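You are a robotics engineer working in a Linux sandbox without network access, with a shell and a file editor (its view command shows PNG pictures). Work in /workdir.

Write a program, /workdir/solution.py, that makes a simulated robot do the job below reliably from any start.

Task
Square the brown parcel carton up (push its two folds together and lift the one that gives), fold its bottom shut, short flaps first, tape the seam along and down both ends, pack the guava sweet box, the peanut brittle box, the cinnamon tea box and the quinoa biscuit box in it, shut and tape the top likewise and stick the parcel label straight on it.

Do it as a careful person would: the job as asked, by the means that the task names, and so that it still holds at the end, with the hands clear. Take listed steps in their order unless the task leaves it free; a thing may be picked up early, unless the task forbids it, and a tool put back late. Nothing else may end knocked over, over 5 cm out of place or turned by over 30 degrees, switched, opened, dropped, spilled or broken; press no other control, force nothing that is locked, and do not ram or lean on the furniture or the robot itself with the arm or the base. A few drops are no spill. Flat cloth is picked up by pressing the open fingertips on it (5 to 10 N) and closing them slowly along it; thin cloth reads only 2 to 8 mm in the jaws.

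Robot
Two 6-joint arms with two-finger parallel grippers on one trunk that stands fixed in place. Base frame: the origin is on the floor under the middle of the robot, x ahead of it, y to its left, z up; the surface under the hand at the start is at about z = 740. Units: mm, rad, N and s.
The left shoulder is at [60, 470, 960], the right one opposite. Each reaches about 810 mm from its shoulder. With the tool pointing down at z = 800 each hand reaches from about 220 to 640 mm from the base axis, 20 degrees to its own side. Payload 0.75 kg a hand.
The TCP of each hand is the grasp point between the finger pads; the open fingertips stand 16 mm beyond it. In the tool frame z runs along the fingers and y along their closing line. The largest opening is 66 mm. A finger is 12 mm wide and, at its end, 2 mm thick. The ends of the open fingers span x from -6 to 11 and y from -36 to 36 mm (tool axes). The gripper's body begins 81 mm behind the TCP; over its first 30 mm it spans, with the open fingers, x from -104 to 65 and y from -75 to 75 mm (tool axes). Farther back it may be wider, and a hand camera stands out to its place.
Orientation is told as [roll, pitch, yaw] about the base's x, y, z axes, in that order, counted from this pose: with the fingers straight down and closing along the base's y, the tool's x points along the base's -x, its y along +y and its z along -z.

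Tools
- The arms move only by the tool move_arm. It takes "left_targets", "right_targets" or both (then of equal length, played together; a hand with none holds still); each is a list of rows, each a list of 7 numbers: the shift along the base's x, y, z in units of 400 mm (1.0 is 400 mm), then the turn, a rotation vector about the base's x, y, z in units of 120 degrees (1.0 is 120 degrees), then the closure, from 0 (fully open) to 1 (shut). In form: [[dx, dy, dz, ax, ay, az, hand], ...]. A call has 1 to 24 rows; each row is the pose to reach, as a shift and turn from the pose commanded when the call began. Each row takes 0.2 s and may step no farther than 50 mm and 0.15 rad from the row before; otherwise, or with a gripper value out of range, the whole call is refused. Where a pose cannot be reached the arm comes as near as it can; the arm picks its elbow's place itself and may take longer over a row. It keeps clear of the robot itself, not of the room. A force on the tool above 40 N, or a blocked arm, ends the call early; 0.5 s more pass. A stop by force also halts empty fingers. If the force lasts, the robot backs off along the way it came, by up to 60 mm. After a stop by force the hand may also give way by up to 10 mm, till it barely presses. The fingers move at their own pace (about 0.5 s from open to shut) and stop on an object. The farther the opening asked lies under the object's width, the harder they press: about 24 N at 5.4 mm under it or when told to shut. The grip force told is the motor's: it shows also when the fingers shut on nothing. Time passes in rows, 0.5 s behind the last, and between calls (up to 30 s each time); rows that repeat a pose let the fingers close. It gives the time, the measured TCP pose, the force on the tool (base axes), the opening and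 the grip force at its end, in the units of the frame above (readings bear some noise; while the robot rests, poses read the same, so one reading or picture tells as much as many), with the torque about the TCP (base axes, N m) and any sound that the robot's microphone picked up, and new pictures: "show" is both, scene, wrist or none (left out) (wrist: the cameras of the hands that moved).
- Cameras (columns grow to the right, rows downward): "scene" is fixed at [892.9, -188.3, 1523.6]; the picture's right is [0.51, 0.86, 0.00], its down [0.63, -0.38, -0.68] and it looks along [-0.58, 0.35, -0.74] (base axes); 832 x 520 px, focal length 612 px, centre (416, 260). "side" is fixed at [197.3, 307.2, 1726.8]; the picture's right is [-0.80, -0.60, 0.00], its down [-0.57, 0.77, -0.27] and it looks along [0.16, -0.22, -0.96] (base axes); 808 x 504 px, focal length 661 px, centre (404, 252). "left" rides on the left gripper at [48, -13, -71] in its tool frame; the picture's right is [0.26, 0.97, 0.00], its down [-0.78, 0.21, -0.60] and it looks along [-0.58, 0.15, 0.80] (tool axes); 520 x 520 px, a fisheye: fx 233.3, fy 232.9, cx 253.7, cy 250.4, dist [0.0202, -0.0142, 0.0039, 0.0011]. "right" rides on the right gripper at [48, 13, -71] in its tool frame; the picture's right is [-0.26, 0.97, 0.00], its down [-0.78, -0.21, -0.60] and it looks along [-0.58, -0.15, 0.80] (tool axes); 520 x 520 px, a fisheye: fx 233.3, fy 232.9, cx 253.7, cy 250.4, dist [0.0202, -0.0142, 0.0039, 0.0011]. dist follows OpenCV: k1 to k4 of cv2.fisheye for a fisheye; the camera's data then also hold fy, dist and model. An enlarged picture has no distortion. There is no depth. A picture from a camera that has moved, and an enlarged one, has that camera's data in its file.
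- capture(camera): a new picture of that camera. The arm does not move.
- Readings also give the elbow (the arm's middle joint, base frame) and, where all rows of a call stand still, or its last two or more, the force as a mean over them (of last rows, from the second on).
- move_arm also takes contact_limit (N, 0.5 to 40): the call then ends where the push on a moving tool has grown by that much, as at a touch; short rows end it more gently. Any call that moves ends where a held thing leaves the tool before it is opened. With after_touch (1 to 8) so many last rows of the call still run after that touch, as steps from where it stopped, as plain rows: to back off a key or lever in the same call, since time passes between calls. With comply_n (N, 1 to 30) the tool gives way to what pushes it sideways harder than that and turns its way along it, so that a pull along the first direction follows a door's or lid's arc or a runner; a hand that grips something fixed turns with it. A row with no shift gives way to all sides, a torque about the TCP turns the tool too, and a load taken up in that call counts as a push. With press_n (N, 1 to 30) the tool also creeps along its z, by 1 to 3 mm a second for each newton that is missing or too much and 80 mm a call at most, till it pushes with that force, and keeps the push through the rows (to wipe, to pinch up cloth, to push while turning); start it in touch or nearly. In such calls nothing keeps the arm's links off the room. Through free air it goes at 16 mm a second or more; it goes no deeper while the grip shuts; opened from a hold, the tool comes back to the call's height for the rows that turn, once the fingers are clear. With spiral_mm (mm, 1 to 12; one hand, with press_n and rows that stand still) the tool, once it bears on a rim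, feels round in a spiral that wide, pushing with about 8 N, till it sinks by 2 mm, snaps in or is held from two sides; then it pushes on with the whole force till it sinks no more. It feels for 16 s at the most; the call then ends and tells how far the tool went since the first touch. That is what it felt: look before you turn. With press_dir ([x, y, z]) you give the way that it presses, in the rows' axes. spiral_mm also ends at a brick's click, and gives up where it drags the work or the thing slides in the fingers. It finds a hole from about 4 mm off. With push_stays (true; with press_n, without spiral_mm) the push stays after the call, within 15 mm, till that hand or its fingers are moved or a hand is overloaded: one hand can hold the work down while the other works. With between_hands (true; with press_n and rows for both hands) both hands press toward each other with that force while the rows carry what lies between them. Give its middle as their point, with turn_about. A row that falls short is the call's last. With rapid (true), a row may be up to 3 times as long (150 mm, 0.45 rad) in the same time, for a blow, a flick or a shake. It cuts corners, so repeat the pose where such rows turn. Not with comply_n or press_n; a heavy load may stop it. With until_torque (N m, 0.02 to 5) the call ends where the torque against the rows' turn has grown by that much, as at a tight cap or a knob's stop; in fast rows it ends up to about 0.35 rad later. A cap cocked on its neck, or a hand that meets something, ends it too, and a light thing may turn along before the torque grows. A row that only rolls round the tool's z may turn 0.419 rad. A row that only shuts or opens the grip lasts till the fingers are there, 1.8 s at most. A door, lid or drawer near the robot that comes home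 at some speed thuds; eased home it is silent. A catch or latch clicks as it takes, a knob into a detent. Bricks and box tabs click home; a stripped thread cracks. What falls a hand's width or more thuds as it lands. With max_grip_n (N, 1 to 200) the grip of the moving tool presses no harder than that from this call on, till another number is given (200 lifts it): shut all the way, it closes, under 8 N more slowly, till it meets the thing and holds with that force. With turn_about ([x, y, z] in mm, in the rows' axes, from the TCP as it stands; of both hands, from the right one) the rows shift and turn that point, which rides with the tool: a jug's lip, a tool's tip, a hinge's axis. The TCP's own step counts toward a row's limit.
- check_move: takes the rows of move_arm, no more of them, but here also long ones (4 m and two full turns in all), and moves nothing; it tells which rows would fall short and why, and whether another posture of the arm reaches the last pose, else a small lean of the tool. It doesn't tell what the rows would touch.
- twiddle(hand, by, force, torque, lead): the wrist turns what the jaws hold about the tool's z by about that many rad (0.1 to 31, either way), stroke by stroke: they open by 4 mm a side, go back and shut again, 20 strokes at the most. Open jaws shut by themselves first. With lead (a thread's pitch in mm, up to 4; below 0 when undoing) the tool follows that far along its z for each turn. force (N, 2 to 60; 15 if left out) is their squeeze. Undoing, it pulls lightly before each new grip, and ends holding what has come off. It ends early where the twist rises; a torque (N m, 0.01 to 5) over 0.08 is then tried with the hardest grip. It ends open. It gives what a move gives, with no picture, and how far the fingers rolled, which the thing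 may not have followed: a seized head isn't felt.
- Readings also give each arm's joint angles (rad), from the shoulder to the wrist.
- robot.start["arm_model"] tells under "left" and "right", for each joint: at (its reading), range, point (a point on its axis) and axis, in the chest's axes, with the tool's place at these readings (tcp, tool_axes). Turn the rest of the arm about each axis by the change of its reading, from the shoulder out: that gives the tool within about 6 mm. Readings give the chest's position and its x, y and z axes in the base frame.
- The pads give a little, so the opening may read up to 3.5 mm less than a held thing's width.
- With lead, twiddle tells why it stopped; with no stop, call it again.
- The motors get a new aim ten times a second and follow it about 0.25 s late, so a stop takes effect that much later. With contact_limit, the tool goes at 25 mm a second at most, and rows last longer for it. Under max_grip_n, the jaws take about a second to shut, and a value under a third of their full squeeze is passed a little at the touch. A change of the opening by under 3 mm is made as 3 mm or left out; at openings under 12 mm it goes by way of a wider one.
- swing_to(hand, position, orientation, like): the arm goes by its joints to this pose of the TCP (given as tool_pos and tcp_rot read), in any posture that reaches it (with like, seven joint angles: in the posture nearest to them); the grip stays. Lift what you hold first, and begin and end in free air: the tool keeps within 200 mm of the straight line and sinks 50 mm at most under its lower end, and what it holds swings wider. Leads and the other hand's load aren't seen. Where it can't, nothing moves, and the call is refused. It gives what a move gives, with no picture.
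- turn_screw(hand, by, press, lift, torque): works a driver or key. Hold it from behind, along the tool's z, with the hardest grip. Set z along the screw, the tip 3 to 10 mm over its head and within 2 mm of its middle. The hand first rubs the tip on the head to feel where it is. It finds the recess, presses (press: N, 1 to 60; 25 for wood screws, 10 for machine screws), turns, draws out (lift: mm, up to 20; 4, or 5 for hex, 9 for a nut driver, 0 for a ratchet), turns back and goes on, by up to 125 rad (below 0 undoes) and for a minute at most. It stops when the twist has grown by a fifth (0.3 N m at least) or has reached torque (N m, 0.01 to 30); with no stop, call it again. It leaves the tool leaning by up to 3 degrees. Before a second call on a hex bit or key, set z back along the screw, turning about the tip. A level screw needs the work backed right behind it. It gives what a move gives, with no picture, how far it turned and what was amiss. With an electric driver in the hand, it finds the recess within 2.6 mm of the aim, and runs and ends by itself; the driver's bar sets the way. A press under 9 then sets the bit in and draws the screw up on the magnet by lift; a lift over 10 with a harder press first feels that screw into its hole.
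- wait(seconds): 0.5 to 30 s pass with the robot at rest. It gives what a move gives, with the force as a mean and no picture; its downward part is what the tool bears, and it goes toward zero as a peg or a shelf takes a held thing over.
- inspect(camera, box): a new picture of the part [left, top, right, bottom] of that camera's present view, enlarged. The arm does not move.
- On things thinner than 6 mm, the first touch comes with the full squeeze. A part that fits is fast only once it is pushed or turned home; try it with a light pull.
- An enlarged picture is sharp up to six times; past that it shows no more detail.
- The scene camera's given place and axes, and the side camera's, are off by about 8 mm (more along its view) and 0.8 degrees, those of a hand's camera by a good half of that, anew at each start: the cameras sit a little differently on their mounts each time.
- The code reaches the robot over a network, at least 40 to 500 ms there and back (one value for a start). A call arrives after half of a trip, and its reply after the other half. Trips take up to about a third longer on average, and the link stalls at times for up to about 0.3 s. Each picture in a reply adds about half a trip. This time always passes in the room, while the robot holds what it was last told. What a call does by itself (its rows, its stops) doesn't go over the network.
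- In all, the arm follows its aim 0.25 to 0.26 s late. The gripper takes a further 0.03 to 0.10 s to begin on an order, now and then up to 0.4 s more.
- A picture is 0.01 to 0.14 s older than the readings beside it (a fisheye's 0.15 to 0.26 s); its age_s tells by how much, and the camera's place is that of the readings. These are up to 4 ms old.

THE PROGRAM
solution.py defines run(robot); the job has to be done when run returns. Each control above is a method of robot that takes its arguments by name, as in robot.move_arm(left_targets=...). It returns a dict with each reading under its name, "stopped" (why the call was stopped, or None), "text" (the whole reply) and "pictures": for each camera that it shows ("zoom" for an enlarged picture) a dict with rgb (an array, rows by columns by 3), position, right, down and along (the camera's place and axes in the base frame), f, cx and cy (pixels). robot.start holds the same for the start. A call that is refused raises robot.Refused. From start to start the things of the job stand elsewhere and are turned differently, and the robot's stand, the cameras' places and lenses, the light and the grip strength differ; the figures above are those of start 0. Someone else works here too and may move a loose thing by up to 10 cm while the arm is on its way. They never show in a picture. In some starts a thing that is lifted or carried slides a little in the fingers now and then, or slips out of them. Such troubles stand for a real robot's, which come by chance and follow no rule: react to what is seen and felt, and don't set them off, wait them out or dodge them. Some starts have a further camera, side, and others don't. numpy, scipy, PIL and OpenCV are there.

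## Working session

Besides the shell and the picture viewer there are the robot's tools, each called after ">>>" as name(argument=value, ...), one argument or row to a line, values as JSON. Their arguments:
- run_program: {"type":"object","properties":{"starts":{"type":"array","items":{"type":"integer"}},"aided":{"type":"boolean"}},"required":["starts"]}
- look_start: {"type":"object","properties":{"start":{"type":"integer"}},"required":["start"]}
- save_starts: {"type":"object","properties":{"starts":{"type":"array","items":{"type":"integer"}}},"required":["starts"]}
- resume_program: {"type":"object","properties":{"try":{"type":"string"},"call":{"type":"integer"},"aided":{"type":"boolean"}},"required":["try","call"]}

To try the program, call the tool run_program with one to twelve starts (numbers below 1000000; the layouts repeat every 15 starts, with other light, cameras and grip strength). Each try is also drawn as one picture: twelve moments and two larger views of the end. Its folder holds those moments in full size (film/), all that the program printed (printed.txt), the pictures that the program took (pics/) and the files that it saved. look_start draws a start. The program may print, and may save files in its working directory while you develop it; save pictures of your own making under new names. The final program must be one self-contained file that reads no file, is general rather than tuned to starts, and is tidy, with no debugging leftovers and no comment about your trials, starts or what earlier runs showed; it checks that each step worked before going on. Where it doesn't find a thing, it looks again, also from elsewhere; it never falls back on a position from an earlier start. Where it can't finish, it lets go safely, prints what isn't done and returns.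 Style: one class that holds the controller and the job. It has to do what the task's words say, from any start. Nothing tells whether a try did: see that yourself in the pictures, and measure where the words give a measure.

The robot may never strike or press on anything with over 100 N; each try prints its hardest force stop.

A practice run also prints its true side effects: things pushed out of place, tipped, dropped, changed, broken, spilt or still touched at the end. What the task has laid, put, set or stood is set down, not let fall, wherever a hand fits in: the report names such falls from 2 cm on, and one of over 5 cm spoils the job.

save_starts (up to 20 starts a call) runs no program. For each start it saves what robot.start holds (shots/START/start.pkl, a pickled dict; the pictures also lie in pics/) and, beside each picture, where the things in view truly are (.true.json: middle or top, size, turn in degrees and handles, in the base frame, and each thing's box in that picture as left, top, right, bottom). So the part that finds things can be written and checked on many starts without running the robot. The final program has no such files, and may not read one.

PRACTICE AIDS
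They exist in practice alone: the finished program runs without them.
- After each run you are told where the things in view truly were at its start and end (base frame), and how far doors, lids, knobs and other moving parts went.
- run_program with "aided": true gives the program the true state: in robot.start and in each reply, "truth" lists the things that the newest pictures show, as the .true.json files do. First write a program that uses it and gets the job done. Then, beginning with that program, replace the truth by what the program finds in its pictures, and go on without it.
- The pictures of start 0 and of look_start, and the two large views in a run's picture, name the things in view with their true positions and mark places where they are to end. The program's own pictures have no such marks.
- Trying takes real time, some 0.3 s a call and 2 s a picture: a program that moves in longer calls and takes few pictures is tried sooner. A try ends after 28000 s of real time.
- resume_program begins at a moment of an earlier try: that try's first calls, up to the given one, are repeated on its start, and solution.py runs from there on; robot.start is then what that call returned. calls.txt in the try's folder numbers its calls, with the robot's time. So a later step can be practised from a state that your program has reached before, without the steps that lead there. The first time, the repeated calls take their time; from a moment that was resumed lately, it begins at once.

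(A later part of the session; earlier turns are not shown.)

```bash
cd /workdir; cat src/00_head.py src/10_control.py
```

```text
"""Square, tape, pack, close and label a parcel carton with two arms.

Lengths are mm, forces N and angles rad unless a name or a docstring says degrees.
A pose is a pair (position, rotation matrix) in the base frame.
"""
import re
from collections import namedtuple
from contextlib import suppress
from itertools import product
from operator import itemgetter

import cv2
import numpy as np
from scipy import ndimage
from scipy.sparse import csgraph
from scipy.spatial.transform import Rotation

HANDS = ("left", "right")
X, Y, Z = np.eye(3)
DOWN = np.diag([-1.0, 1.0, -1.0])
TABLE = 740.0

# Arm: link lengths, joint ranges and the stiffness of the joint servos (N mm / rad).
UPPER_ARM = np.array([59.55, 0.0, 300.0])
UPPER_LENGTH = float(np.linalg.norm(UPPER_ARM))
STRAIGHT = float(np.arctan2(UPPER_ARM[0], UPPER_ARM[2]))
FOREARM, HAND_LENGTH, FINGERTIP = 300.0, 199.8, 16.0
JOINT_RANGE = np.array([[-3.05, 3.05], [-1.81, 1.22], [0.04, 3.10],
                        [-3.05, 3.05], [-1.83, 2.19], [-3.05, 3.05]])
STIFFNESS = np.array([86.0, 330.0, 220.0, 48.0, 105.0, 30.0]) * 1e3
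# The arm's weight, lumped at elbow, wrist and tool; the share of it that sags each joint and that
# comes back as friction; and the joints' friction without load (N mm).
WEIGHTS = np.array([8.0, 7.7, 3.7])
SAG, DRAG, FRICTION = np.array([[0, 0.9, 0.5, 0.4, 0.4, 0], [0, 0.42, 0, 0, 0, 0], [130, 1400, 1600, 100, 450, 80]])
OPEN, SHUT = 0.0, 1.0
TIP = np.array([3.0, 0.0, FINGERTIP])
# Balls that enclose a finger (beside its pad) and the rest of the hand: x, y, z in the tool frame, radius.
FINGER_BALLS = np.array([[3, 1, 13, 4], [3, 3, 5, 7], [2, 7, -8, 10], [1, 10, -20, 13], [1, 14, -33, 16],
                         [0, 18, -56, 22]], float)
HAND_BALLS = np.array([[x, y, -87, 21] for x in (-7, 7) for y in (-58, -29, 29, 58)]
                      + [[0, 73, -72, 7], [0, -73, -72, 7], [0, 0, -115, 38], [0, 0, -155, 34], [0, 0, -200, 34],
                         [50, 0, -75, 18], [-45, 0, -125, 20], [-82, 0, -125, 32]], float)

CAMERA = np.array([48.0, 0.0, -71.0])
# Poses to look from at the start: x, y, z, lean, the way it leans and the hand's turn about the upright (degrees).
TOUR = {"left": [(330, 330, 1060, 0, 0, 0), (400, 600, 930, 0, 0, 0), (330, 560, 960, 35, -70, -40),
                 (420, 430, 930, 25, 180, -100), (470, 280, 900, 20, -60, -130), (400, 150, 920, 40, -70, -60),
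                 (480, 200, 900, 30, 0, 10), (440, 380, 920, 25, 80, 80), (340, 250, 1000, 10, 180, 30)],
        "right": [(330, -260, 1040, 0, 0, 0), (350, -130, 920, 0, 0, 0), (440, -100, 930, 35, 40, 60),
                  (480, -200, 900, 20, 100, 130), (400, -280, 900, 30, 90, 90), (330, -330, 930, 20, 180, 30),
                  (450, -260, 900, 25, -40, -50), (400, -180, 900, 15, 180, -20), (330, -200, 1000, 15, 60, 40)]}

GOODS = {"guava sweet box": (80, 50, 38), "peanut brittle box": (75, 45, 35),
         "cinnamon tea box": (70, 50, 40), "quinoa biscuit box": (80, 45, 36)}
BOARD, CARTON_FLOOR = 9.0, 8.0
# How the left hand may hold a box that it packs: its lean (degrees), the end it faces and its shift from the middle.
PACKING_FORMS = ((10, 1, 12), (10, -1, 12))
# Hue and its tolerance (degrees) and least saturation; the label is white.
COLOURS = {"carton": (38, 17, 0.2), "gun": (0, 13, 0.3), "label": None,
           "guava sweet box": (324, 20, 0.17), "peanut brittle box": (34, 14, 0.45),
           "cinnamon tea box": (105, 30, 0.3), "quinoa biscuit box": (214, 20, 0.3)}

# Carton: x runs across the seam, away from the robot, and y along it, to the left.
# A place is (x, y, degrees). STATION is where both hands reach all flaps and both ends of the seam.
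STATION = np.array([415.0, 258.0, -12.0])
PACKING = np.array([430.0, 328.0, -12.0])
FLAPS = {"left": (0, 1), "right": (0, -1), "far": (1, 0), "near": (-1, 0)}
FLAP = 76.0
# How far the carton moves to the right as it opens.
DRIFT = 25.0
UPRIGHT, INVERTED = 103.0, 177.0
# Angle of a flap (degrees), how far from its crease a fingertip pushes it, and the force a long flap takes.
FLAP_ARC = ((0, 62, 2), (10, 61, 6), (20, 60, 7), (30, 58, 6), (45, 56, 5), (60, 53, 4), (75, 51, 3), (90, 49, 3))
# Angle of a long flap that is led by its corner, and the force on it across and down.
BEND_ARC = ((0, 0, 12), (10, 4, 13), (20, 5, 12), (30, 3, 11), (45, 1, 9), (60, 0, 7), (72, 0, 8))
# Where the creased flaps come to rest (degrees).
SHORT_REST, LONG_REST = 73, 50

# Tape gun: x runs from the middle of the handle toward the roller, z along the roll's axle.
GUN_GRASP, GUN_HUB, GUN_ROLLER = np.array([[36, 0, 29], [124, 28, 55], [230, -32, 29]])
GUN_BALLS = np.array([[151, 28, 29, 34], [97, 28, 29, 34], [124, 55, 29, 34], [124, 1, 29, 34], [230, -32, 41, 17],
                      [230, -32, 17, 17], [190, -9, 29, 30]], float)
# How it hangs in the hand: the grasp's shift along x and z, and its droop and twist (degrees).
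GUN_HOLD = np.array([-4.0, -2.0, 53.0, 0.0])
GUN_WEIGHT = 3.5
# The label's height on its feeder, and how far from the seam its middle is to lie.
LABEL_HEIGHT, LABEL_SPOT = 75.0, -33.0

Step = namedtuple("Step", "p R grip push joints", defaults=(None,) * 5)
Step.__doc__ = """A waypoint of one hand. None keeps the last value; push is the force that the hand is
to exert there; with joints (True or a posture) the way there is straight in joint space."""

Box = namedtuple("Box", "centre axes half")

Held = namedtuple("Held", "name width least down origin")
Held.__doc__ = """A thing in a hand: the opening it reads and under which it is gone, the way that is down
for it in the tool frame, and the waypoints it was taken by."""

Trouble = RuntimeError
first = itemgetter(0)


def vec(*values):
    return np.array(values, float)


def unit(v):
    v = np.asarray(v, float)
    return v / np.linalg.norm(v, axis=-1, keepdims=True)


def turn(axis, degrees):
    return Rotation.from_rotvec(unit(axis) * np.radians(degrees)).as_matrix()


def rotvec(R):
    return Rotation.from_matrix(R).as_rotvec()


def from_rotvec(v):
    return Rotation.from_rotvec(v).as_matrix()


def heading(degrees):
    return vec(np.cos(np.radians(degrees)), np.sin(np.radians(degrees)), 0.0)


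def bearing(v):
    return float(np.degrees(np.arctan2(v[1], v[0])))


def wrap(degrees, period=360.0):
    return (degrees + period / 2) % period - period / 2


def leaning(toward, degrees):
    """The direction that leans from straight down toward a level direction."""
    return unit(toward) * np.sin(np.radians(degrees)) - Z * np.cos(np.radians(degrees))


def tool_axes(z, x=None, y=None):
    """The tool orientation with the fingers along z and its x or y as near as can be to the one given."""
    z = unit(z)
    if x is not None:
        x = unit(x - z * (z @ x))
        return np.stack([x, np.cross(z, x), z], 1)
    y = unit(y - z * (z @ y))
    return np.stack([np.cross(y, z), y, z], 1)


def slanted(lean, way, roll):
    """The tool orientation that leans toward a bearing; with no roll the camera is on the upper side."""
    return turn(Z, way) @ turn(Y, -lean) @ turn(Z, roll + 180) @ DOWN


def about(axis, angle):
    c, s = np.cos(angle), np.sin(angle)
    R = np.eye(3)
    i, j = (axis + 1) % 3, (axis + 2) % 3
    R[i, i], R[i, j], R[j, i], R[j, j] = c, -s, s, c
    return R


def side_of(hand):
    return -1.0 if hand == "left" else 1.0


def within_range(q, margin=0.0):
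    return q is not None and bool(np.all(q > JOINT_RANGE[:, 0] + margin) and np.all(q < JOINT_RANGE[:, 1] - margin))


def joint_way(a, b, fractions):
    """Postures on the way from one to another; the two rolls pause where the wrist is nearly straight."""
    grid, shares = np.linspace(0, 1, 41), np.outer(fractions, np.ones(6))
    progress = np.cumsum(np.clip((np.abs(a[4] + (b[4] - a[4]) * grid) - 0.15) / 0.1, 0.02, 1))
    shares[:, 3] = shares[:, 5] = np.interp(fractions, grid, (progress - progress[0]) / np.ptp(progress))
    return list(a + (b - a) * shares)


def shortest_way(postures, free):
    """The shortest chain from the first posture to the second whose legs are all free; None if none is found."""
    postures, checked = np.array(postures), set()
    cost = np.linalg.norm((postures[:, None] - postures) * vec(2, 2, 1.5, 1, 1, 0.5), axis=2) + 0.2
    for _ in range(1500):
        following, chain = csgraph.dijkstra(cost, indices=1, return_predecessors=True)[1], [0]
        if following[0] < 0:
            break
        while chain[-1] != 1:
            chain.append(following[chain[-1]])
        for i, j in zip(chain, chain[1:]):
            if (i, j) not in checked and not free(postures[i], postures[j]):
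                cost[i, j] = cost[j, i] = np.inf
                break
            checked.add((i, j))
        else:
            return list(postures[chain])
    return None


def reaching(point, R, spot=TIP, **more):
    """The waypoint that brings a spot of the tool frame, the fingertips unless told, to a point."""
    return Step(point - R @ spot, R, **more)


def level_box(centre, yaw, size):
    return Box(np.asarray(centre, float), turn(Z, yaw), np.asarray(size, float) / 2)


def distance_to(boxes, points):
    """How far each of some points is from the nearest of some boxes; less than 0 inside one."""
    d = np.array([np.abs((points - box.centre) @ box.axes) - box.half for box in boxes])
    return (np.linalg.norm(np.maximum(d, 0), axis=-1) + np.minimum(d.max(-1), 0)).min(0)


def project(view, points):
    """Pixel coordinates (pixel middles at whole numbers) of points in a view."""
    d = (np.asarray(points, float) - view["p"]) @ view["R"]
    if view["dist"] is None:
        scale = 1 / np.maximum(d[..., 2], 1e-6)
    else:
        r = np.hypot(d[..., 0], d[..., 1]) + 1e-9
        angle = np.arctan2(r, d[..., 2])
        scale = angle * np.polyval([*view["dist"][::-1], 1.0], np.minimum(angle, 1.7) ** 2) / r
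    return view["centre"] + view["focal"] * d[..., :2] * scale[..., None]


def camera_rays(view, pixels):
    """Unit rays through pixels, in the camera's own axes."""
    m = (np.asarray(pixels, float) - view["centre"]) / view["focal"]
    if view["dist"] is None:
        return unit(np.concatenate([m, np.ones_like(m[..., :1])], -1))
    r = np.linalg.norm(m, axis=-1, keepdims=True) + 1e-9
    angle = r
    for _ in range(8):
        angle = r / np.polyval([*view["dist"][::-1], 1.0], angle ** 2)
    return np.concatenate([np.sin(angle) * m / r, np.cos(angle)], -1)


def placed(place, points):
    """Points of a thing's own frame, whose origin is on the table, in the base frame."""
    return vec(place[0], place[1], TABLE) + points @ about(2, np.radians(place[2])).T


def bounds(place, shape):
    """The upright box that encloses a shape and reaches down to the table."""
    low, high = shape.min((0, 1)) * vec(1, 1, 0), shape.max((0, 1))
    return level_box(placed(place, (low + high) / 2), place[2], high - low)


def sheet(corner, side, other):
    """The outline of a parallelogram. A shape is an array of such outlines."""
    f = np.linspace(0, 1, 6, endpoint=False)[:, None]
    return corner + np.vstack([f * side, side + f * other, other + (1 - f) * side, (1 - f) * other])


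def block(low, high):
    low, high = vec(*low), vec(*high)
    edges = np.diag(high - low)
    return np.array([sheet(corner, sign * edges[i - 1], sign * edges[i - 2])
                     for i in range(3) for corner, sign in ((low, 1), (high, -1))])


def tube_shape(angle, length=253.0):
    """The carton lying, with its walls at an angle (degrees); cut short, its far end is shut."""
    c, s = np.cos(np.radians(angle)), np.sin(np.radians(angle))
    corner, floor, wall, out = vec(-126.5, 110 + 75 * c, 4), -220 * Y, vec(0, -150 * c, 150 * s), vec(0, 4 * s, 4 * c)
    return np.array([sheet(corner + shift - side / 70, length * X, side * 36 / 35) for shift, side in
                     ((-4 * Z, floor), (wall + 4 * Z, floor), (out, wall), (floor - out, wall))]
                    + [sheet(corner + length * X, wall, floor)] * (length < 253))


def on_flap(flap, angle, radius, along=0.0):
    """A point of a flap's outer face, from the middle of the rim, and that face's normal."""
    out = vec(*FLAPS[flap], 0)
    c, s = np.cos(np.radians(angle)), np.sin(np.radians(angle))
    crease = out * vec(77, 112, 0) - 3.5 * abs(out[1]) * Z + along * np.abs(np.cross(Z, out))
    normal = c * out + s * Z
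    return crease + radius * (c * Z - s * out) + 2 * normal, normal


def standing_shape(height, left, right, far, near):
    """The carton standing, with the angles (degrees) of its upper flaps."""
    faces = list(block((-79, -114, 0), (79, 114, height)))
    for flap, angle in zip(FLAPS, (left, right, far, near)):
        half = 74 if flap in HANDS else 110
        corner, edge, end = (on_flap(flap, angle, *where)[0] for where in ((0, -half), (FLAP, -half), (0, half)))
        faces.append(sheet(corner + height * Z, edge - corner, end - corner))
    return np.array(faces)


def goods_shape(name, foot):
    length, width, height = GOODS[name]
    return block((-length / 2, -width / 2, foot), (length / 2, width / 2, foot + height))


def label_shape(height):
    return sheet(vec(-57, -38, height), 114 * X, 76 * Y)[None]


def gun_in_hand(hold):
    """The gun's origin and axes in the tool frame."""
    axes = turn(Y, -hold[2]) @ turn(X, 180) @ turn(Z, hold[3])
    return -axes @ (GUN_GRASP + vec(hold[0], 0, hold[1])), axes


GUN_HANDLE = block((-64, -10.5, 15), (64, 10.5, 43.5))
GUN_RED = np.vstack([GUN_HANDLE, [[GUN_HUB + 37.5 * heading(degrees) for degrees in range(0, 360, 15)]]])
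BULK = {"gun": [GUN_HANDLE, block((64, -26, 0), (180, 82, 58)), block((170, -45, 0), (243, 20, 58))],
        "label": [label_shape(LABEL_HEIGHT), block((-37, -59, 0), (89, 59, LABEL_HEIGHT + 2))]}

class ParcelPacker:
    def __init__(self, robot):
        self.robot = robot
        self.reading = robot.start
        self.zero = {h: np.zeros(6) for h in HANDS}
        self.shift = {h: np.zeros(3) for h in HANDS}
        self.mount = {h: np.zeros(6) for h in HANDS}
        self.grip = {h: OPEN for h in HANDS}
        self.push = {h: np.zeros(3) for h in HANDS}
        self.slack = {h: np.zeros(6) for h in HANDS}
        self.trim = {h: np.zeros(6) for h in HANDS}
        self.aim = {h: self.joints(h) for h in HANDS}
        self.command = {h: self.read_pose(h) for h in HANDS}
        self.synced = {h: False for h in HANDS}
        self.load = {h: np.zeros((0, 4)) for h in HANDS}
        self.tint = {h: np.ones(3) for h in HANDS}
        self.places, self.shapes = {}, {}
        self.rim, self.hold, self.holding, self.packed, self.trail = 0.0, GUN_HOLD, {}, [], []
        self.label_form, self.squeezed, self.table_edge = None, False, 0.0
        self.gun_home, self.doubt, self.upset, self.dice = None, np.zeros(4), False, np.random.default_rng(0)
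        self.things = {"table": [level_box((800, 0, TABLE - 200), 0, (1200, 3000, 400))],
                       "stand": [level_box((-24, 0, 733), 0, (420, 1200, 200))]}
< truncated lines 333-519 >
...ed:
            reached = sum(np.abs([q - self.joints(h) for q, *_ in path]).sum(1) for h, path in rows.items()).argmin()
            rows = {h: [*path[:reached], (self.joints(h), path[-1][1], 0 * Z)] for h, path in rows.items()}
        self.trail.append({h: [(self.aim[h], self.grip[h], self.push[h]), *path] for h, path in rows.items()})
        for h, path in rows.items():
            self.aim[h], self.grip[h], self.push[h] = path[-1]
            self.command[h], self.slack[h] = (self.read_pose(h), 0 * ends[h][1]) if stop else ends[h]
            self.synced[h] &= not stop
        for h, held in self.holding.items():
            if self.width(h) < held.least or f"({h} hand): the held thing left" in stop:
                self.lose(h)
                raise Trouble(f"the {held.name} has slipped from the {h} hand")
        if jammed:
            raise Trouble(f"a move was cut short ({stop})")
        return len(next(iter(rows.values())))

    def forget(self, hand):
        """The way that a hand has come is not to be gone back."""
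        self.trail = [{h: path for h, path in rows.items() if h != hand} for rows in self.trail if set(rows) != {hand}]

    def sync(self, hand):
        """In free air: makes the robot's commanded pose known exactly."""
        if self.synced[hand]:
            return
        q = self.motor_aim(hand, self.aim[hand], self.slack[hand], self.push[hand])
        p, R = self.motor_pose(hand, q)
        try:
            self.call("swing_to", hand=hand, position=p.tolist(), like=np.insert(q, 2, 0.0).tolist(),
                      orientation=Rotation.from_matrix(R @ DOWN).as_euler("xyz").tolist())
        except Trouble:
            return
        self.command[hand], self.synced[hand] = (p, R), True

    # ------------------------------------------------------------------ clearance

    def balls(self, hand, q, grip, fingers=True, loaded=True):
        """Balls (x, y, z, radius) that enclose an arm and what it holds."""
        points, _, p, R = self.arm_chain(hand, q)
        finger = FINGER_BALLS[0 if fingers else 4:] + vec(0, 33 * (1 - grip), 0, 0)
        tool = np.vstack([finger, finger * vec(1, -1, 1, 1), HAND_BALLS] + [self.load[hand]] * loaded)
        links = [[*(a + (b - a) * f), 34] for a, b in (points[1:3], points[2:4]) for f in (0.4, 0.6, 0.8, 1.0)]
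        return np.vstack([np.c_[p + tool[:, :3] @ R.T, tool[:, 3]], links])

    def keep_off(self, x):
        """Marks the table beyond the work as taken."""
        self.things["background"] = [level_box((x + 300, 250, 900), 0, (600, 500, 450))]

    def clearances(self, hand, q, grip=None, skip=(), fingers=True):
        """How near an arm in a posture comes to each known thing, to the other arm, and to tilting its load over."""
        mine = self.balls(hand, q, self.grip[hand] if grip is None else grip, fingers)
        gaps = {name: (distance_to(boxes, mine[:, :3]) - mine[:, 3]).min()
                for name, boxes in self.things.items() if name not in skip}
        base = level_box(self.shoulder(hand) - 60 * Z, 0, (170, 170, 170))
        gaps["shoulder"] = (distance_to([base], mine[:-8, :3]) - mine[:-8, 3]).min()
        if hand in self.holding:
            gaps["tilt"] = -80 - 200 * self.forward(hand, q)[1][2] @ self.holding[hand].down
        other = HANDS[hand == "left"]
        if other not in skip:
            its = self.balls(other, self.aim[other], self.grip[other])
            gaps[other] = (np.linalg.norm(mine[:, None, :3] - its[:, :3], axis=2) - mine[:, 3:] - its[:, 3]).min()
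        return gaps

    def postures(self, hand, steps, samples=3):
        """For each posture of the wrist in which some waypoints can be followed, the postures on the way."""
        plain = self.inverse(hand, steps[0].p, steps[0].R)
        if plain is None:
            return
        flipped = np.r_[plain[:3], wrap(plain[3] + np.pi, 2 * np.pi), -plain[4], wrap(plain[5] + np.pi, 2 * np.pi)]
        for start in filter(within_range, (plain, flipped)):
            way = [start]
            for step in steps[1:]:
                more = self.trace(hand, way[-1], step, np.linspace(0, 1, samples + 1)[1:])
                if more is None:
                    break
                way += more
            else:
                yield np.array(way)

    def ease(self, hand, steps):
        """How far (in mm, more or less) a way stays from the arm's limits, and its postures."""
        best = -np.inf, -np.inf, None
        for way in self.postures(hand, steps):
            limits = np.minimum(way - JOINT_RANGE[:, 0], JOINT_RANGE[:, 1] - way).min()
            stretch = (UPPER_LENGTH + FOREARM) * (1 - np.cos((way[:, 2].min() - STRAIGHT) / 2))
            margin = min(150 * limits, stretch + 3, 150 * (np.abs(way[:, 4]).min() - 0.1), 40.0)
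            origin = self.aim[hand] * (hand in self.holding)
            merit = min(margin, 20) - 2 * np.abs(way[0] - origin)[3:].max() - 10 * (origin[4] * way[0, 4] < 0)
            best = max(best, (merit, margin, way), key=first)
        return best[1:]

    def room(self, hand, steps, skip=(), grip=None, fingers=False, beat=-np.inf):
        """How far a way stays from the arm's limits and from other things; only the first if that's under beat."""
        score, way = self.ease(hand, steps)
        if score <= beat:
            return score
        return min(score, *(min(self.clearances(hand, q, grip, skip, fingers).values()) for q in way[::-2]))

    def roomiest(self, hand, path, forms, enough=15.0, beat=-3.0, **more):
        """The first form in which a path has enough room, else the one in which it has most; and that room."""
        best = beat, None
        for form in forms:
            best = max(best, (self.room(hand, path(form), beat=best[0], **more), form), key=first)
            if best[0] >= enough:
                break
        return best

    def choose(self, hand, path, forms, enough=15.0, **more):
        """The waypoints of a path in its roomiest form."""
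        form = self.roomiest(hand, path, forms, enough, **more)[1]
        if form is None:
            raise Trouble(f"the {hand} hand has no room for its next move")
        return path(form)

    def route(self, hand, step, skip=(), then=()):
        """Waypoints of a short way through free air to a pose from which further ones can be followed."""
        way = self.ease(hand, [step, *then])[1]
        if way is None:
            raise Trouble(f"the {hand} hand cannot reach {np.round(step.p)}")
        grip, dice = min(self.grip[hand], self.grip[hand] if step.grip is None else step.grip), self.dice

        def gaps(q):
            return vec(*self.clearances(hand, q, grip, skip).values())

        def clear(q):
            """The room that is asked for grows with the distance from the two ends."""
            p = self.forward(hand, q)[0]
            wanted = np.min([room - 2 + widening * np.linalg.norm(p - end) for end, room in funnels], 0)
            return np.all(gaps(q) >= np.minimum(wanted, 30))

        def free(a, b):
            fractions = dice.permutation(np.linspace(0, 1, 3 + int(np.abs(b - a).max() / 0.035)))
            return all(map(clear, joint_way(a, b, fractions)))

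        def upright(q):
            """A posture near to one in which the load hangs as it should."""
            p, R = self.forward(hand, q)
            righting = Rotation.align_vectors([-Z], [R @ self.holding[hand].down])[0].as_matrix()
            return self.inverse(hand, p + 150 * dice.random() * Z, righting @ R, q)

        ends, stops = [self.aim[hand], way[0]], [self.inverse(hand, vec(300, -400 * side_of(hand), 1150), DOWN)]
        funnels = [(self.forward(hand, q)[0], gaps(q)) for q in ends]
        for q, other in (ends, ends[::-1]):
            p, R = self.forward(hand, q)
            stops += self.trace(hand, other, Step(p + 120 * Z, R), np.linspace(0.2, 1, 5)) or []
            inward = unit((self.shoulder(hand) - p) * vec(1, 1, 0))
            found = (self.inverse(hand, p + up * Z + back * way, R, q) for way in (inward, -R[:, 2])
                     for up, back in ((30, 0), (0, 40), (60, 0), (110, 0), (180, 0), (260, 0), (110, 70), (200, 120)))
            stops += filter(within_range, found)
        for count, widening in ((0, 0.25), (100, 0.25), (300, 0.15), (500, 0.0)):
            more = [a + (b - a) * dice.random(6) + dice.normal(0, 0.1 + count / 1500, 6)
                    for a, b in dice.choice(ends + stops, (count, 2))]
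            if hand in self.holding:
                more[::2] = map(upright, more[::2])
            way = shortest_way(ends + [q for q in stops + more if within_range(q, 0.03) and clear(q)], free)
            if way:
                leg = np.abs(way[-2] - way[-1]).max()
                slowing = joint_way(*way[-2:], [1 - rest / leg for rest in (0.1, 0.05, 0.02) if rest < leg])
                return [Step(grip=step.grip, joints=q) for q in (*np.repeat(way[1:-1], 2, 0), *slowing, way[-1])]
        raise Trouble(f"the {hand} hand finds no free way to {np.round(step.p)}")

    def travel(self, hand, steps, skip=()):
        """Goes through free air to the first of some waypoints, ready to follow the others."""
        self.trim[hand], self.push[hand] = np.zeros(6), GUN_WEIGHT * Z * self.has(hand, "gun")
        self.sync(hand)
        try:
            self.move(**{hand: self.route(hand, steps[0], skip, steps[1:])}, dwell=2)
        finally:
            self.forget(hand)
        if np.abs(self.aim[hand] - self.joints(hand)).max() > 0.3:
            self.aim[hand], self.synced[hand] = self.joints(hand), False
            raise Trouble(f"the {hand} arm has come into another posture")
        self.trim[hand] = np.clip(self.aim[hand] - self.joints(hand), -0.02, 0.02) * (1 if hand in self.holding else 0.4)

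    def settle(self, hand, before, step):
        """In free air: comes from one waypoint to another again and again, till the hand arrives where it is sent."""
        for _ in range(5):
            self.move(**{hand: [before, step]}, pace=8, dwell=2)
            if np.abs(self.lag(hand) * vec(0.5, 0.5, 1)).max() < 0.8:
                return
            if self.lag(hand)[2] > 9:
                raise Trouble(f"the {hand} hand has come down on something")
            self.trim[hand] = self.trim[hand] + self.aim[hand] - self.joints(hand)

    def feel_table(self, hand, above, down):
        """Presses the fingertips on the table, and corrects the arm's height by where they come to rest."""
        self.move(**{hand: [above, down._replace(push=-5 * Z)]}, pace=8, dwell=3)
        if abs(self.lag(hand)[2]) < 5:
            self.shift[hand] = self.shift[hand] - self.lag(hand)[2] * Z
        self.move(**{hand: above._replace(push=0 * Z)}, pace=8)

    # ------------------------------------------------------------------ cameras

    def look(self, hand):
        """A picture of a hand's camera, placed where that camera truly is."""
        picture = self.call("capture", camera=hand)["pictures"][hand]
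        p, R = self.read_pose(hand)
        u, _, vt = np.linalg.svd(np.stack([picture[k] for k in ("right", "down", "along")], 1))
        view = dict(hand=hand, rgb=picture["rgb"], q=self.read_joints(hand),
                    on_tool=(R.T @ (picture["position"] - p), R.T @ u @ vt),
                    focal=vec(picture["f"], picture["fy"]), centre=vec(picture["cx"], picture["cy"]) - 0.5,
                    dist=list(picture["dist"]),
                    arms=[(h, self.read_joints(h), 1 - self.width(h) / 66) for h in HANDS])
        return self.place(view)

    def place(self, view):
        p, R = self.forward(view["hand"], view["q"] + self.zero[view["hand"]])
        mount = self.mount[view["hand"]]
        view["tool"] = p, R
        view["p"] = p + R @ (view["on_tool"][0] + mount[:3])
        view["R"] = R @ from_rotvec(mount[3:]) @ view["on_tool"][1]
        return view

    def calibrate(self, views):
        """Fits the joints' zero points and the cameras' mounts to the features that the views share.
        The tool's position is taken to read true straight ahead of each shoulder."""
        sift, found = cv2.SIFT_create(1800, contrastThreshold=0.02), []
        for view in views:
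            grey = cv2.resize(cv2.cvtColor(view["rgb"], cv2.COLOR_RGB2GRAY), None, fx=2, fy=2,
                              interpolation=cv2.INTER_CUBIC)
            keys, marks = sift.detectAndCompute(grey, None)
            pixels = (np.array([k.pt for k in keys]) - 0.75) / 2
            found.append((pixels, camera_rays(view, pixels), np.sqrt(marks / marks.sum(1, keepdims=True))))
        views_a, views_b, rays_a, rays_b = [], [], [], []
        for i, (pixels, rays, marks) in enumerate(found):
            for j, (pixels_j, rays_j, marks_j) in enumerate(found[:i]):
                if np.linalg.norm(views[i]["p"] - views[j]["p"]) < 25:
                    continue
                likeness = marks @ marks_j.T
                best = likeness.argmax(1)
                gaps = np.sqrt(np.maximum(2 - 2 * np.partition(likeness, -2, axis=1)[:, -2:], 1e-6))
                good = np.flatnonzero((gaps[:, 1] < 0.75 * gaps[:, 0])
                                      & (likeness.argmax(0)[best] == np.arange(len(best)))
                                      & (np.linalg.norm(pixels - pixels_j[best], axis=1) > 4))
                views_a += [i] * len(good)
                views_b += [j] * len(good)
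                rays_a.append(rays[good])
                rays_b.append(rays_j[best[good]])
        rays_a, rays_b, views_a, views_b = np.vstack(rays_a), np.vstack(rays_b), np.array(views_a), np.array(views_b)
        spread = np.tile(np.r_[np.radians([0.4, 0.4, 0.4, 2, 2, 2]), 3, 3, 3, np.radians([0.4, 0.4, 0.4])], 2)

        ahead = {h: self.inverse(h, self.shoulder(h) + vec(380, 0, -110), DOWN) for h in HANDS}

        def misfit(x):
            for h, part in zip(HANDS, (x * spread).reshape(2, 12)):
                self.zero[h], self.mount[h] = part[:6], part[6:]
                self.shift[h] = self.forward(h, ahead[h])[0] - self.forward(h, ahead[h] + self.zero[h])[0]
            places, axes = (np.array([self.place(v)[k] for v in views]) for k in "pR")
            a = np.einsum("nij,nj->ni", axes[views_a], rays_a)
            b = np.einsum("nij,nj->ni", axes[views_b], rays_b)
            base = unit(places[views_b] - places[views_a])
            na, nb = np.cross(base, a), np.cross(base, b)
            return (na * b).sum(1) / np.sqrt((na ** 2).sum(1) + (nb ** 2).sum(1) + 1e-4)

        x = np.zeros(24)
        for scale in (0.06, 0.04, 0.03, 0.02, 0.015, 0.01, 0.007, 0.005, 0.003, 0.002, 0.002, 0.002, 0.002):
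            r = misfit(x)
            J = np.stack([(misfit(x + 1e-3 * e) - r) / 1e-3 for e in np.eye(24)], 1)
            weight = 0.3 / (1 + (r / scale) ** 2) ** 2 / scale ** 2
            x = x - np.linalg.solve(J.T @ (J * weight[:, None]) + np.eye(24), J.T @ (weight * r) + x)
        return int((np.abs(misfit(x)) < 0.003).sum())
```

```bash
cd /workdir; sed -n 22,215p src/10_control.py
```

```text
                       "stand": [level_box((-24, 0, 733), 0, (420, 1200, 200))]}
        self.keep_off(625.0)

    # ------------------------------------------------------------------ kinematics

    def shoulder(self, hand):
        return vec(60.0, -470.0 * side_of(hand), 960.0) + self.shift[hand]

    def arm_chain(self, hand, q):
        """Points on and directions of the six joint axes, and the tool's pose."""
        s = side_of(hand)
        waist = about(2, s * q[0])
        elbow = self.shoulder(hand) + waist @ about(1, q[1]) @ UPPER_ARM
        fore = waist @ about(1, q[1] + q[2] - np.pi / 2)
        wrist = elbow + FOREARM * fore[:, 0]
        rolled = fore @ about(0, s * q[3])
        last = rolled @ about(1, q[4]) @ about(0, s * q[5])
        points = np.array([self.shoulder(hand), self.shoulder(hand), elbow, wrist, wrist, wrist])
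        axes = np.array([s * Z, waist[:, 1], waist[:, 1], s * fore[:, 0], rolled[:, 1], s * last[:, 0]])
        return points, axes, wrist + HAND_LENGTH * last[:, 0], last @ about(1, np.pi / 2)

    def forward(self, hand, q):
        return self.arm_chain(hand, q)[2:]

    def jacobian(self, hand, q):
        points, axes, p, _ = self.arm_chain(hand, q)
        return np.vstack([np.cross(axes, p - points).T, axes.T])

    def inverse(self, hand, p, R, near=None):
        """Elbow-up joint angles for a pose (nearest to a posture, else with the least forearm roll)."""
        s = side_of(hand)
        w = p - HAND_LENGTH * R[:, 2] - self.shoulder(hand)
        upper, reach = UPPER_LENGTH, np.linalg.norm(w)
        if not 60 < reach < upper + FOREARM - 0.2:
            return None
        waist = np.arctan2(w[1], w[0])
        lift = (np.arctan2(np.hypot(w[0], w[1]), w[2]) - STRAIGHT
                - np.arccos((upper ** 2 + reach ** 2 - FOREARM ** 2) / (2 * upper * reach)))
        bend = np.pi + STRAIGHT - np.arccos((upper ** 2 + FOREARM ** 2 - reach ** 2) / (2 * upper * FOREARM))
        M = (about(2, waist) @ about(1, lift + bend - np.pi / 2)).T @ R @ about(1, -np.pi / 2)
        postures = []
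        for f in (1, -1):
            q = vec(s * waist, lift, bend, s * np.arctan2(f * M[1, 0], -f * M[2, 0]),
                    f * np.arccos(np.clip(M[0, 0], -1, 1)), s * np.arctan2(f * M[0, 1], f * M[0, 2]))
            if near is not None:
                q[[3, 5]] += 2 * np.pi * np.round((near - q)[[3, 5]] / (2 * np.pi))
            postures.append(q)
        return min(postures, key=lambda q: abs(q[3]) if near is None else np.abs(q - near).sum())

    def motor_pose(self, hand, q):
        """The pose that the robot reads at some motor angles."""
        p, R = self.forward(hand, q)
        return p - self.shift[hand], R

    # ------------------------------------------------------------------ readings

    def call(self, name, **arguments):
        try:
            reply = getattr(self.robot, name)(**arguments)
        except self.robot.Refused as refusal:
            raise Trouble(f"the robot refuses a call ({refusal})") from None
        if "left_tool_pos" in reply:
            self.reading = reply
        return reply

    def read_pose(self, hand):
        angles = self.reading[hand + "_tcp_rot"]
        return vec(*self.reading[hand + "_tool_pos"]), Rotation.from_euler("xyz", angles).as_matrix() @ DOWN

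    def read_joints(self, hand):
        q = vec(*self.reading[hand + "_joint angles"])[[0, 1, 3, 4, 5, 6]]
        for _ in range(2):
            p, R = self.motor_pose(hand, q)
            told_p, told_R = self.read_pose(hand)
            J = self.jacobian(hand, q) * vec(1, 1, 1, 200, 200, 200)[:, None]
            gap = np.r_[told_p - p, 200 * rotvec(told_R @ R.T)]
            q = q + np.linalg.solve(J.T @ J + 400 * np.eye(6), J.T @ gap)
        return q

    def joints(self, hand):
        return self.read_joints(hand) + self.zero[hand]

    def pose(self, hand):
        """Where the tool truly is."""
        return self.forward(hand, self.joints(hand))

    def aimed(self, hand):
        """Where the tool was last sent."""
        return self.forward(hand, self.aim[hand])

    def lag(self, hand):
        return self.pose(hand)[0] - self.aimed(hand)[0]

    def width(self, hand):
        return self.reading[hand + "_grip_width"]

    def has(self, hand, name):
        return hand in self.holding and self.holding[hand].name == name

    # ------------------------------------------------------------------ motion

    def motor_aim(self, hand, q, slack, push):
        """The motor angles that bring the joints to q against sag, friction and a force on the tool."""
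        points, axes, p, _ = self.arm_chain(hand, q)
        weight = sum(np.cross(axes, lump - points)[:, 2] * force * (np.arange(6) < carriers)
                     for lump, force, carriers in zip((points[2], points[3], p), WEIGHTS, (2, 3, 6)))
        torque = self.jacobian(hand, q)[:3].T @ push + SAG * weight + (FRICTION + DRAG * np.abs(weight)) * slack
        return q - self.zero[hand] + torque / STIFFNESS + self.trim[hand]

    def trace(self, hand, q, step, fractions):
        """The postures at some fractions of the way from q to a waypoint; None if one is out of reach."""
        p0, R0 = self.forward(hand, q)
        p1 = p0 if step.p is None else step.p
        R1 = R0 if step.R is None else step.R
        if step.joints is not None:
            goal = self.inverse(hand, p1, R1) if step.joints is True else step.joints
            return joint_way(q, goal, fractions) if within_range(goal) else None
        spin, way = rotvec(R1 @ R0.T), []
        for f in fractions:
            q = self.inverse(hand, p0 + (p1 - p0) * f, from_rotvec(spin * f) @ R0, q)
            if not within_range(q):
                return None
            way.append(q)
        return way

    def plan(self, paths, pace, spin):
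        """Cuts the waypoints of one or both hands into rows of (posture, grip, push)."""
        rows = {h: [(self.aim[h], self.grip[h], self.push[h])] for h in paths}
        for i in range(max(map(len, paths.values()))):
            steps = {h: path[i] if i < len(path) else Step() for h, path in paths.items()}
            count = 1
            for h, step in steps.items():
                q, _, push = rows[h][-1]
                way = self.trace(h, q, step, np.linspace(0, 1, 9))
                if way is None:
                    raise Trouble(f"the {h} hand cannot reach {np.round(step.p if step.p is not None else 0)}")
                for a, b in zip(way, way[1:]):
                    (pa, Ra), (pb, Rb) = self.forward(h, a), self.forward(h, b)
                    count = max(count, 8 * np.linalg.norm(pb - pa) / pace, 8 * np.abs(b - a).max() / 0.25,
                                8 * np.linalg.norm(rotvec(Rb @ Ra.T)) / spin)
                if step.push is not None:
                    count = max(count, np.linalg.norm(step.push - push) / 4)
            fractions = np.linspace(0, 1, int(np.ceil(count - 1e-3)) + 1)[1:]
            for h, step in steps.items():
                q, grip, push = rows[h][-1]
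                way = self.trace(h, q, step, fractions)
                if way is None:
                    raise Trouble(f"the {h} hand cannot follow its way")
                end = push if step.push is None else step.push
                rows[h] += [(q, grip if step.grip is None else step.grip, push + (end - push) * f)
                            for q, f in zip(way, fractions)]
        return {h: r[1:] for h, r in rows.items()}

    def move(self, left=None, right=None, pace=30.0, spin=0.11, dwell=0, **options):
        """Moves along waypoints at pace mm and spin rad a row. Raises Trouble if it is stopped."""
        paths = {h: [p] if isinstance(p, Step) else list(p) for h, p in zip(HANDS, (left, right)) if p is not None}
        rows = self.plan(paths, pace, spin)
        rows = {h: r + r[-1:] * dwell for h, r in rows.items()}
        self.play_all(rows, options)

    def play_all(self, rows, options):
        total, done = len(next(iter(rows.values()))), 0
        size = int(np.ceil(total / np.ceil(total / 22)))
        while done < total:
            done += self.play({h: r[done:done + size] for h, r in rows.items()}, options)

    def play(self, rows, options):
        """Makes one call of some rows, and tells how many of them are done."""
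        targets, ends = {}, {}
        for h, path in rows.items():
            (p0, R0), q0, slack = self.command[h], self.aim[h], self.slack[h]
            last_p, last_R = p0, R0
            targets[h + "_targets"] = []
            for q, grip, push in path:
                slack, q0 = np.clip(slack + (q - q0) / 0.003, -1, 1), q
                p, R = self.motor_pose(h, self.motor_aim(h, q, slack, push))
                shift, spin = p - last_p, rotvec(R @ last_R.T)
                last_p = last_p + shift * min(1.0, 49 / (np.linalg.norm(shift) + 1e-9))
                last_R = from_rotvec(spin * min(1.0, 0.147 / (np.linalg.norm(spin) + 1e-9))) @ last_R
                targets[h + "_targets"].append(
                    [*map(float, (last_p - p0) / 400), *map(float, rotvec(last_R @ R0.T) / np.radians(120)), float(grip)])
            ends[h] = (last_p, last_R), slack
        reply = self.call("move_arm", **targets, **options)
        stop = reply["stopped"] or "out of reach" * ("out of reach" in reply["text"])
        row = re.search(r"in row (\d+)", stop)
        rows = {h: path[:max(1, int(row[1])) if row else None] for h, path in rows.items()}
        jammed = bool(stop) and "the held thing left" not in stop
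        if jammed:
            reached = sum(np.abs([q - self.joints(h) for q, *_ in path]).sum(1) for h, path in rows.items()).argmin()
            rows = {h: [*path[:reached], (self.joints(h), path[-1][1], 0 * Z)] for h, path in rows.items()}
        self.trail.append({h: [(self.aim[h], self.grip[h], self.push[h]), *path] for h, path in rows.items()})
        for h, path in rows.items():
            self.aim[h], self.grip[h], self.push[h] = path[-1]
            self.command[h], self.slack[h] = (self.read_pose(h), 0 * ends[h][1]) if stop else ends[h]
```

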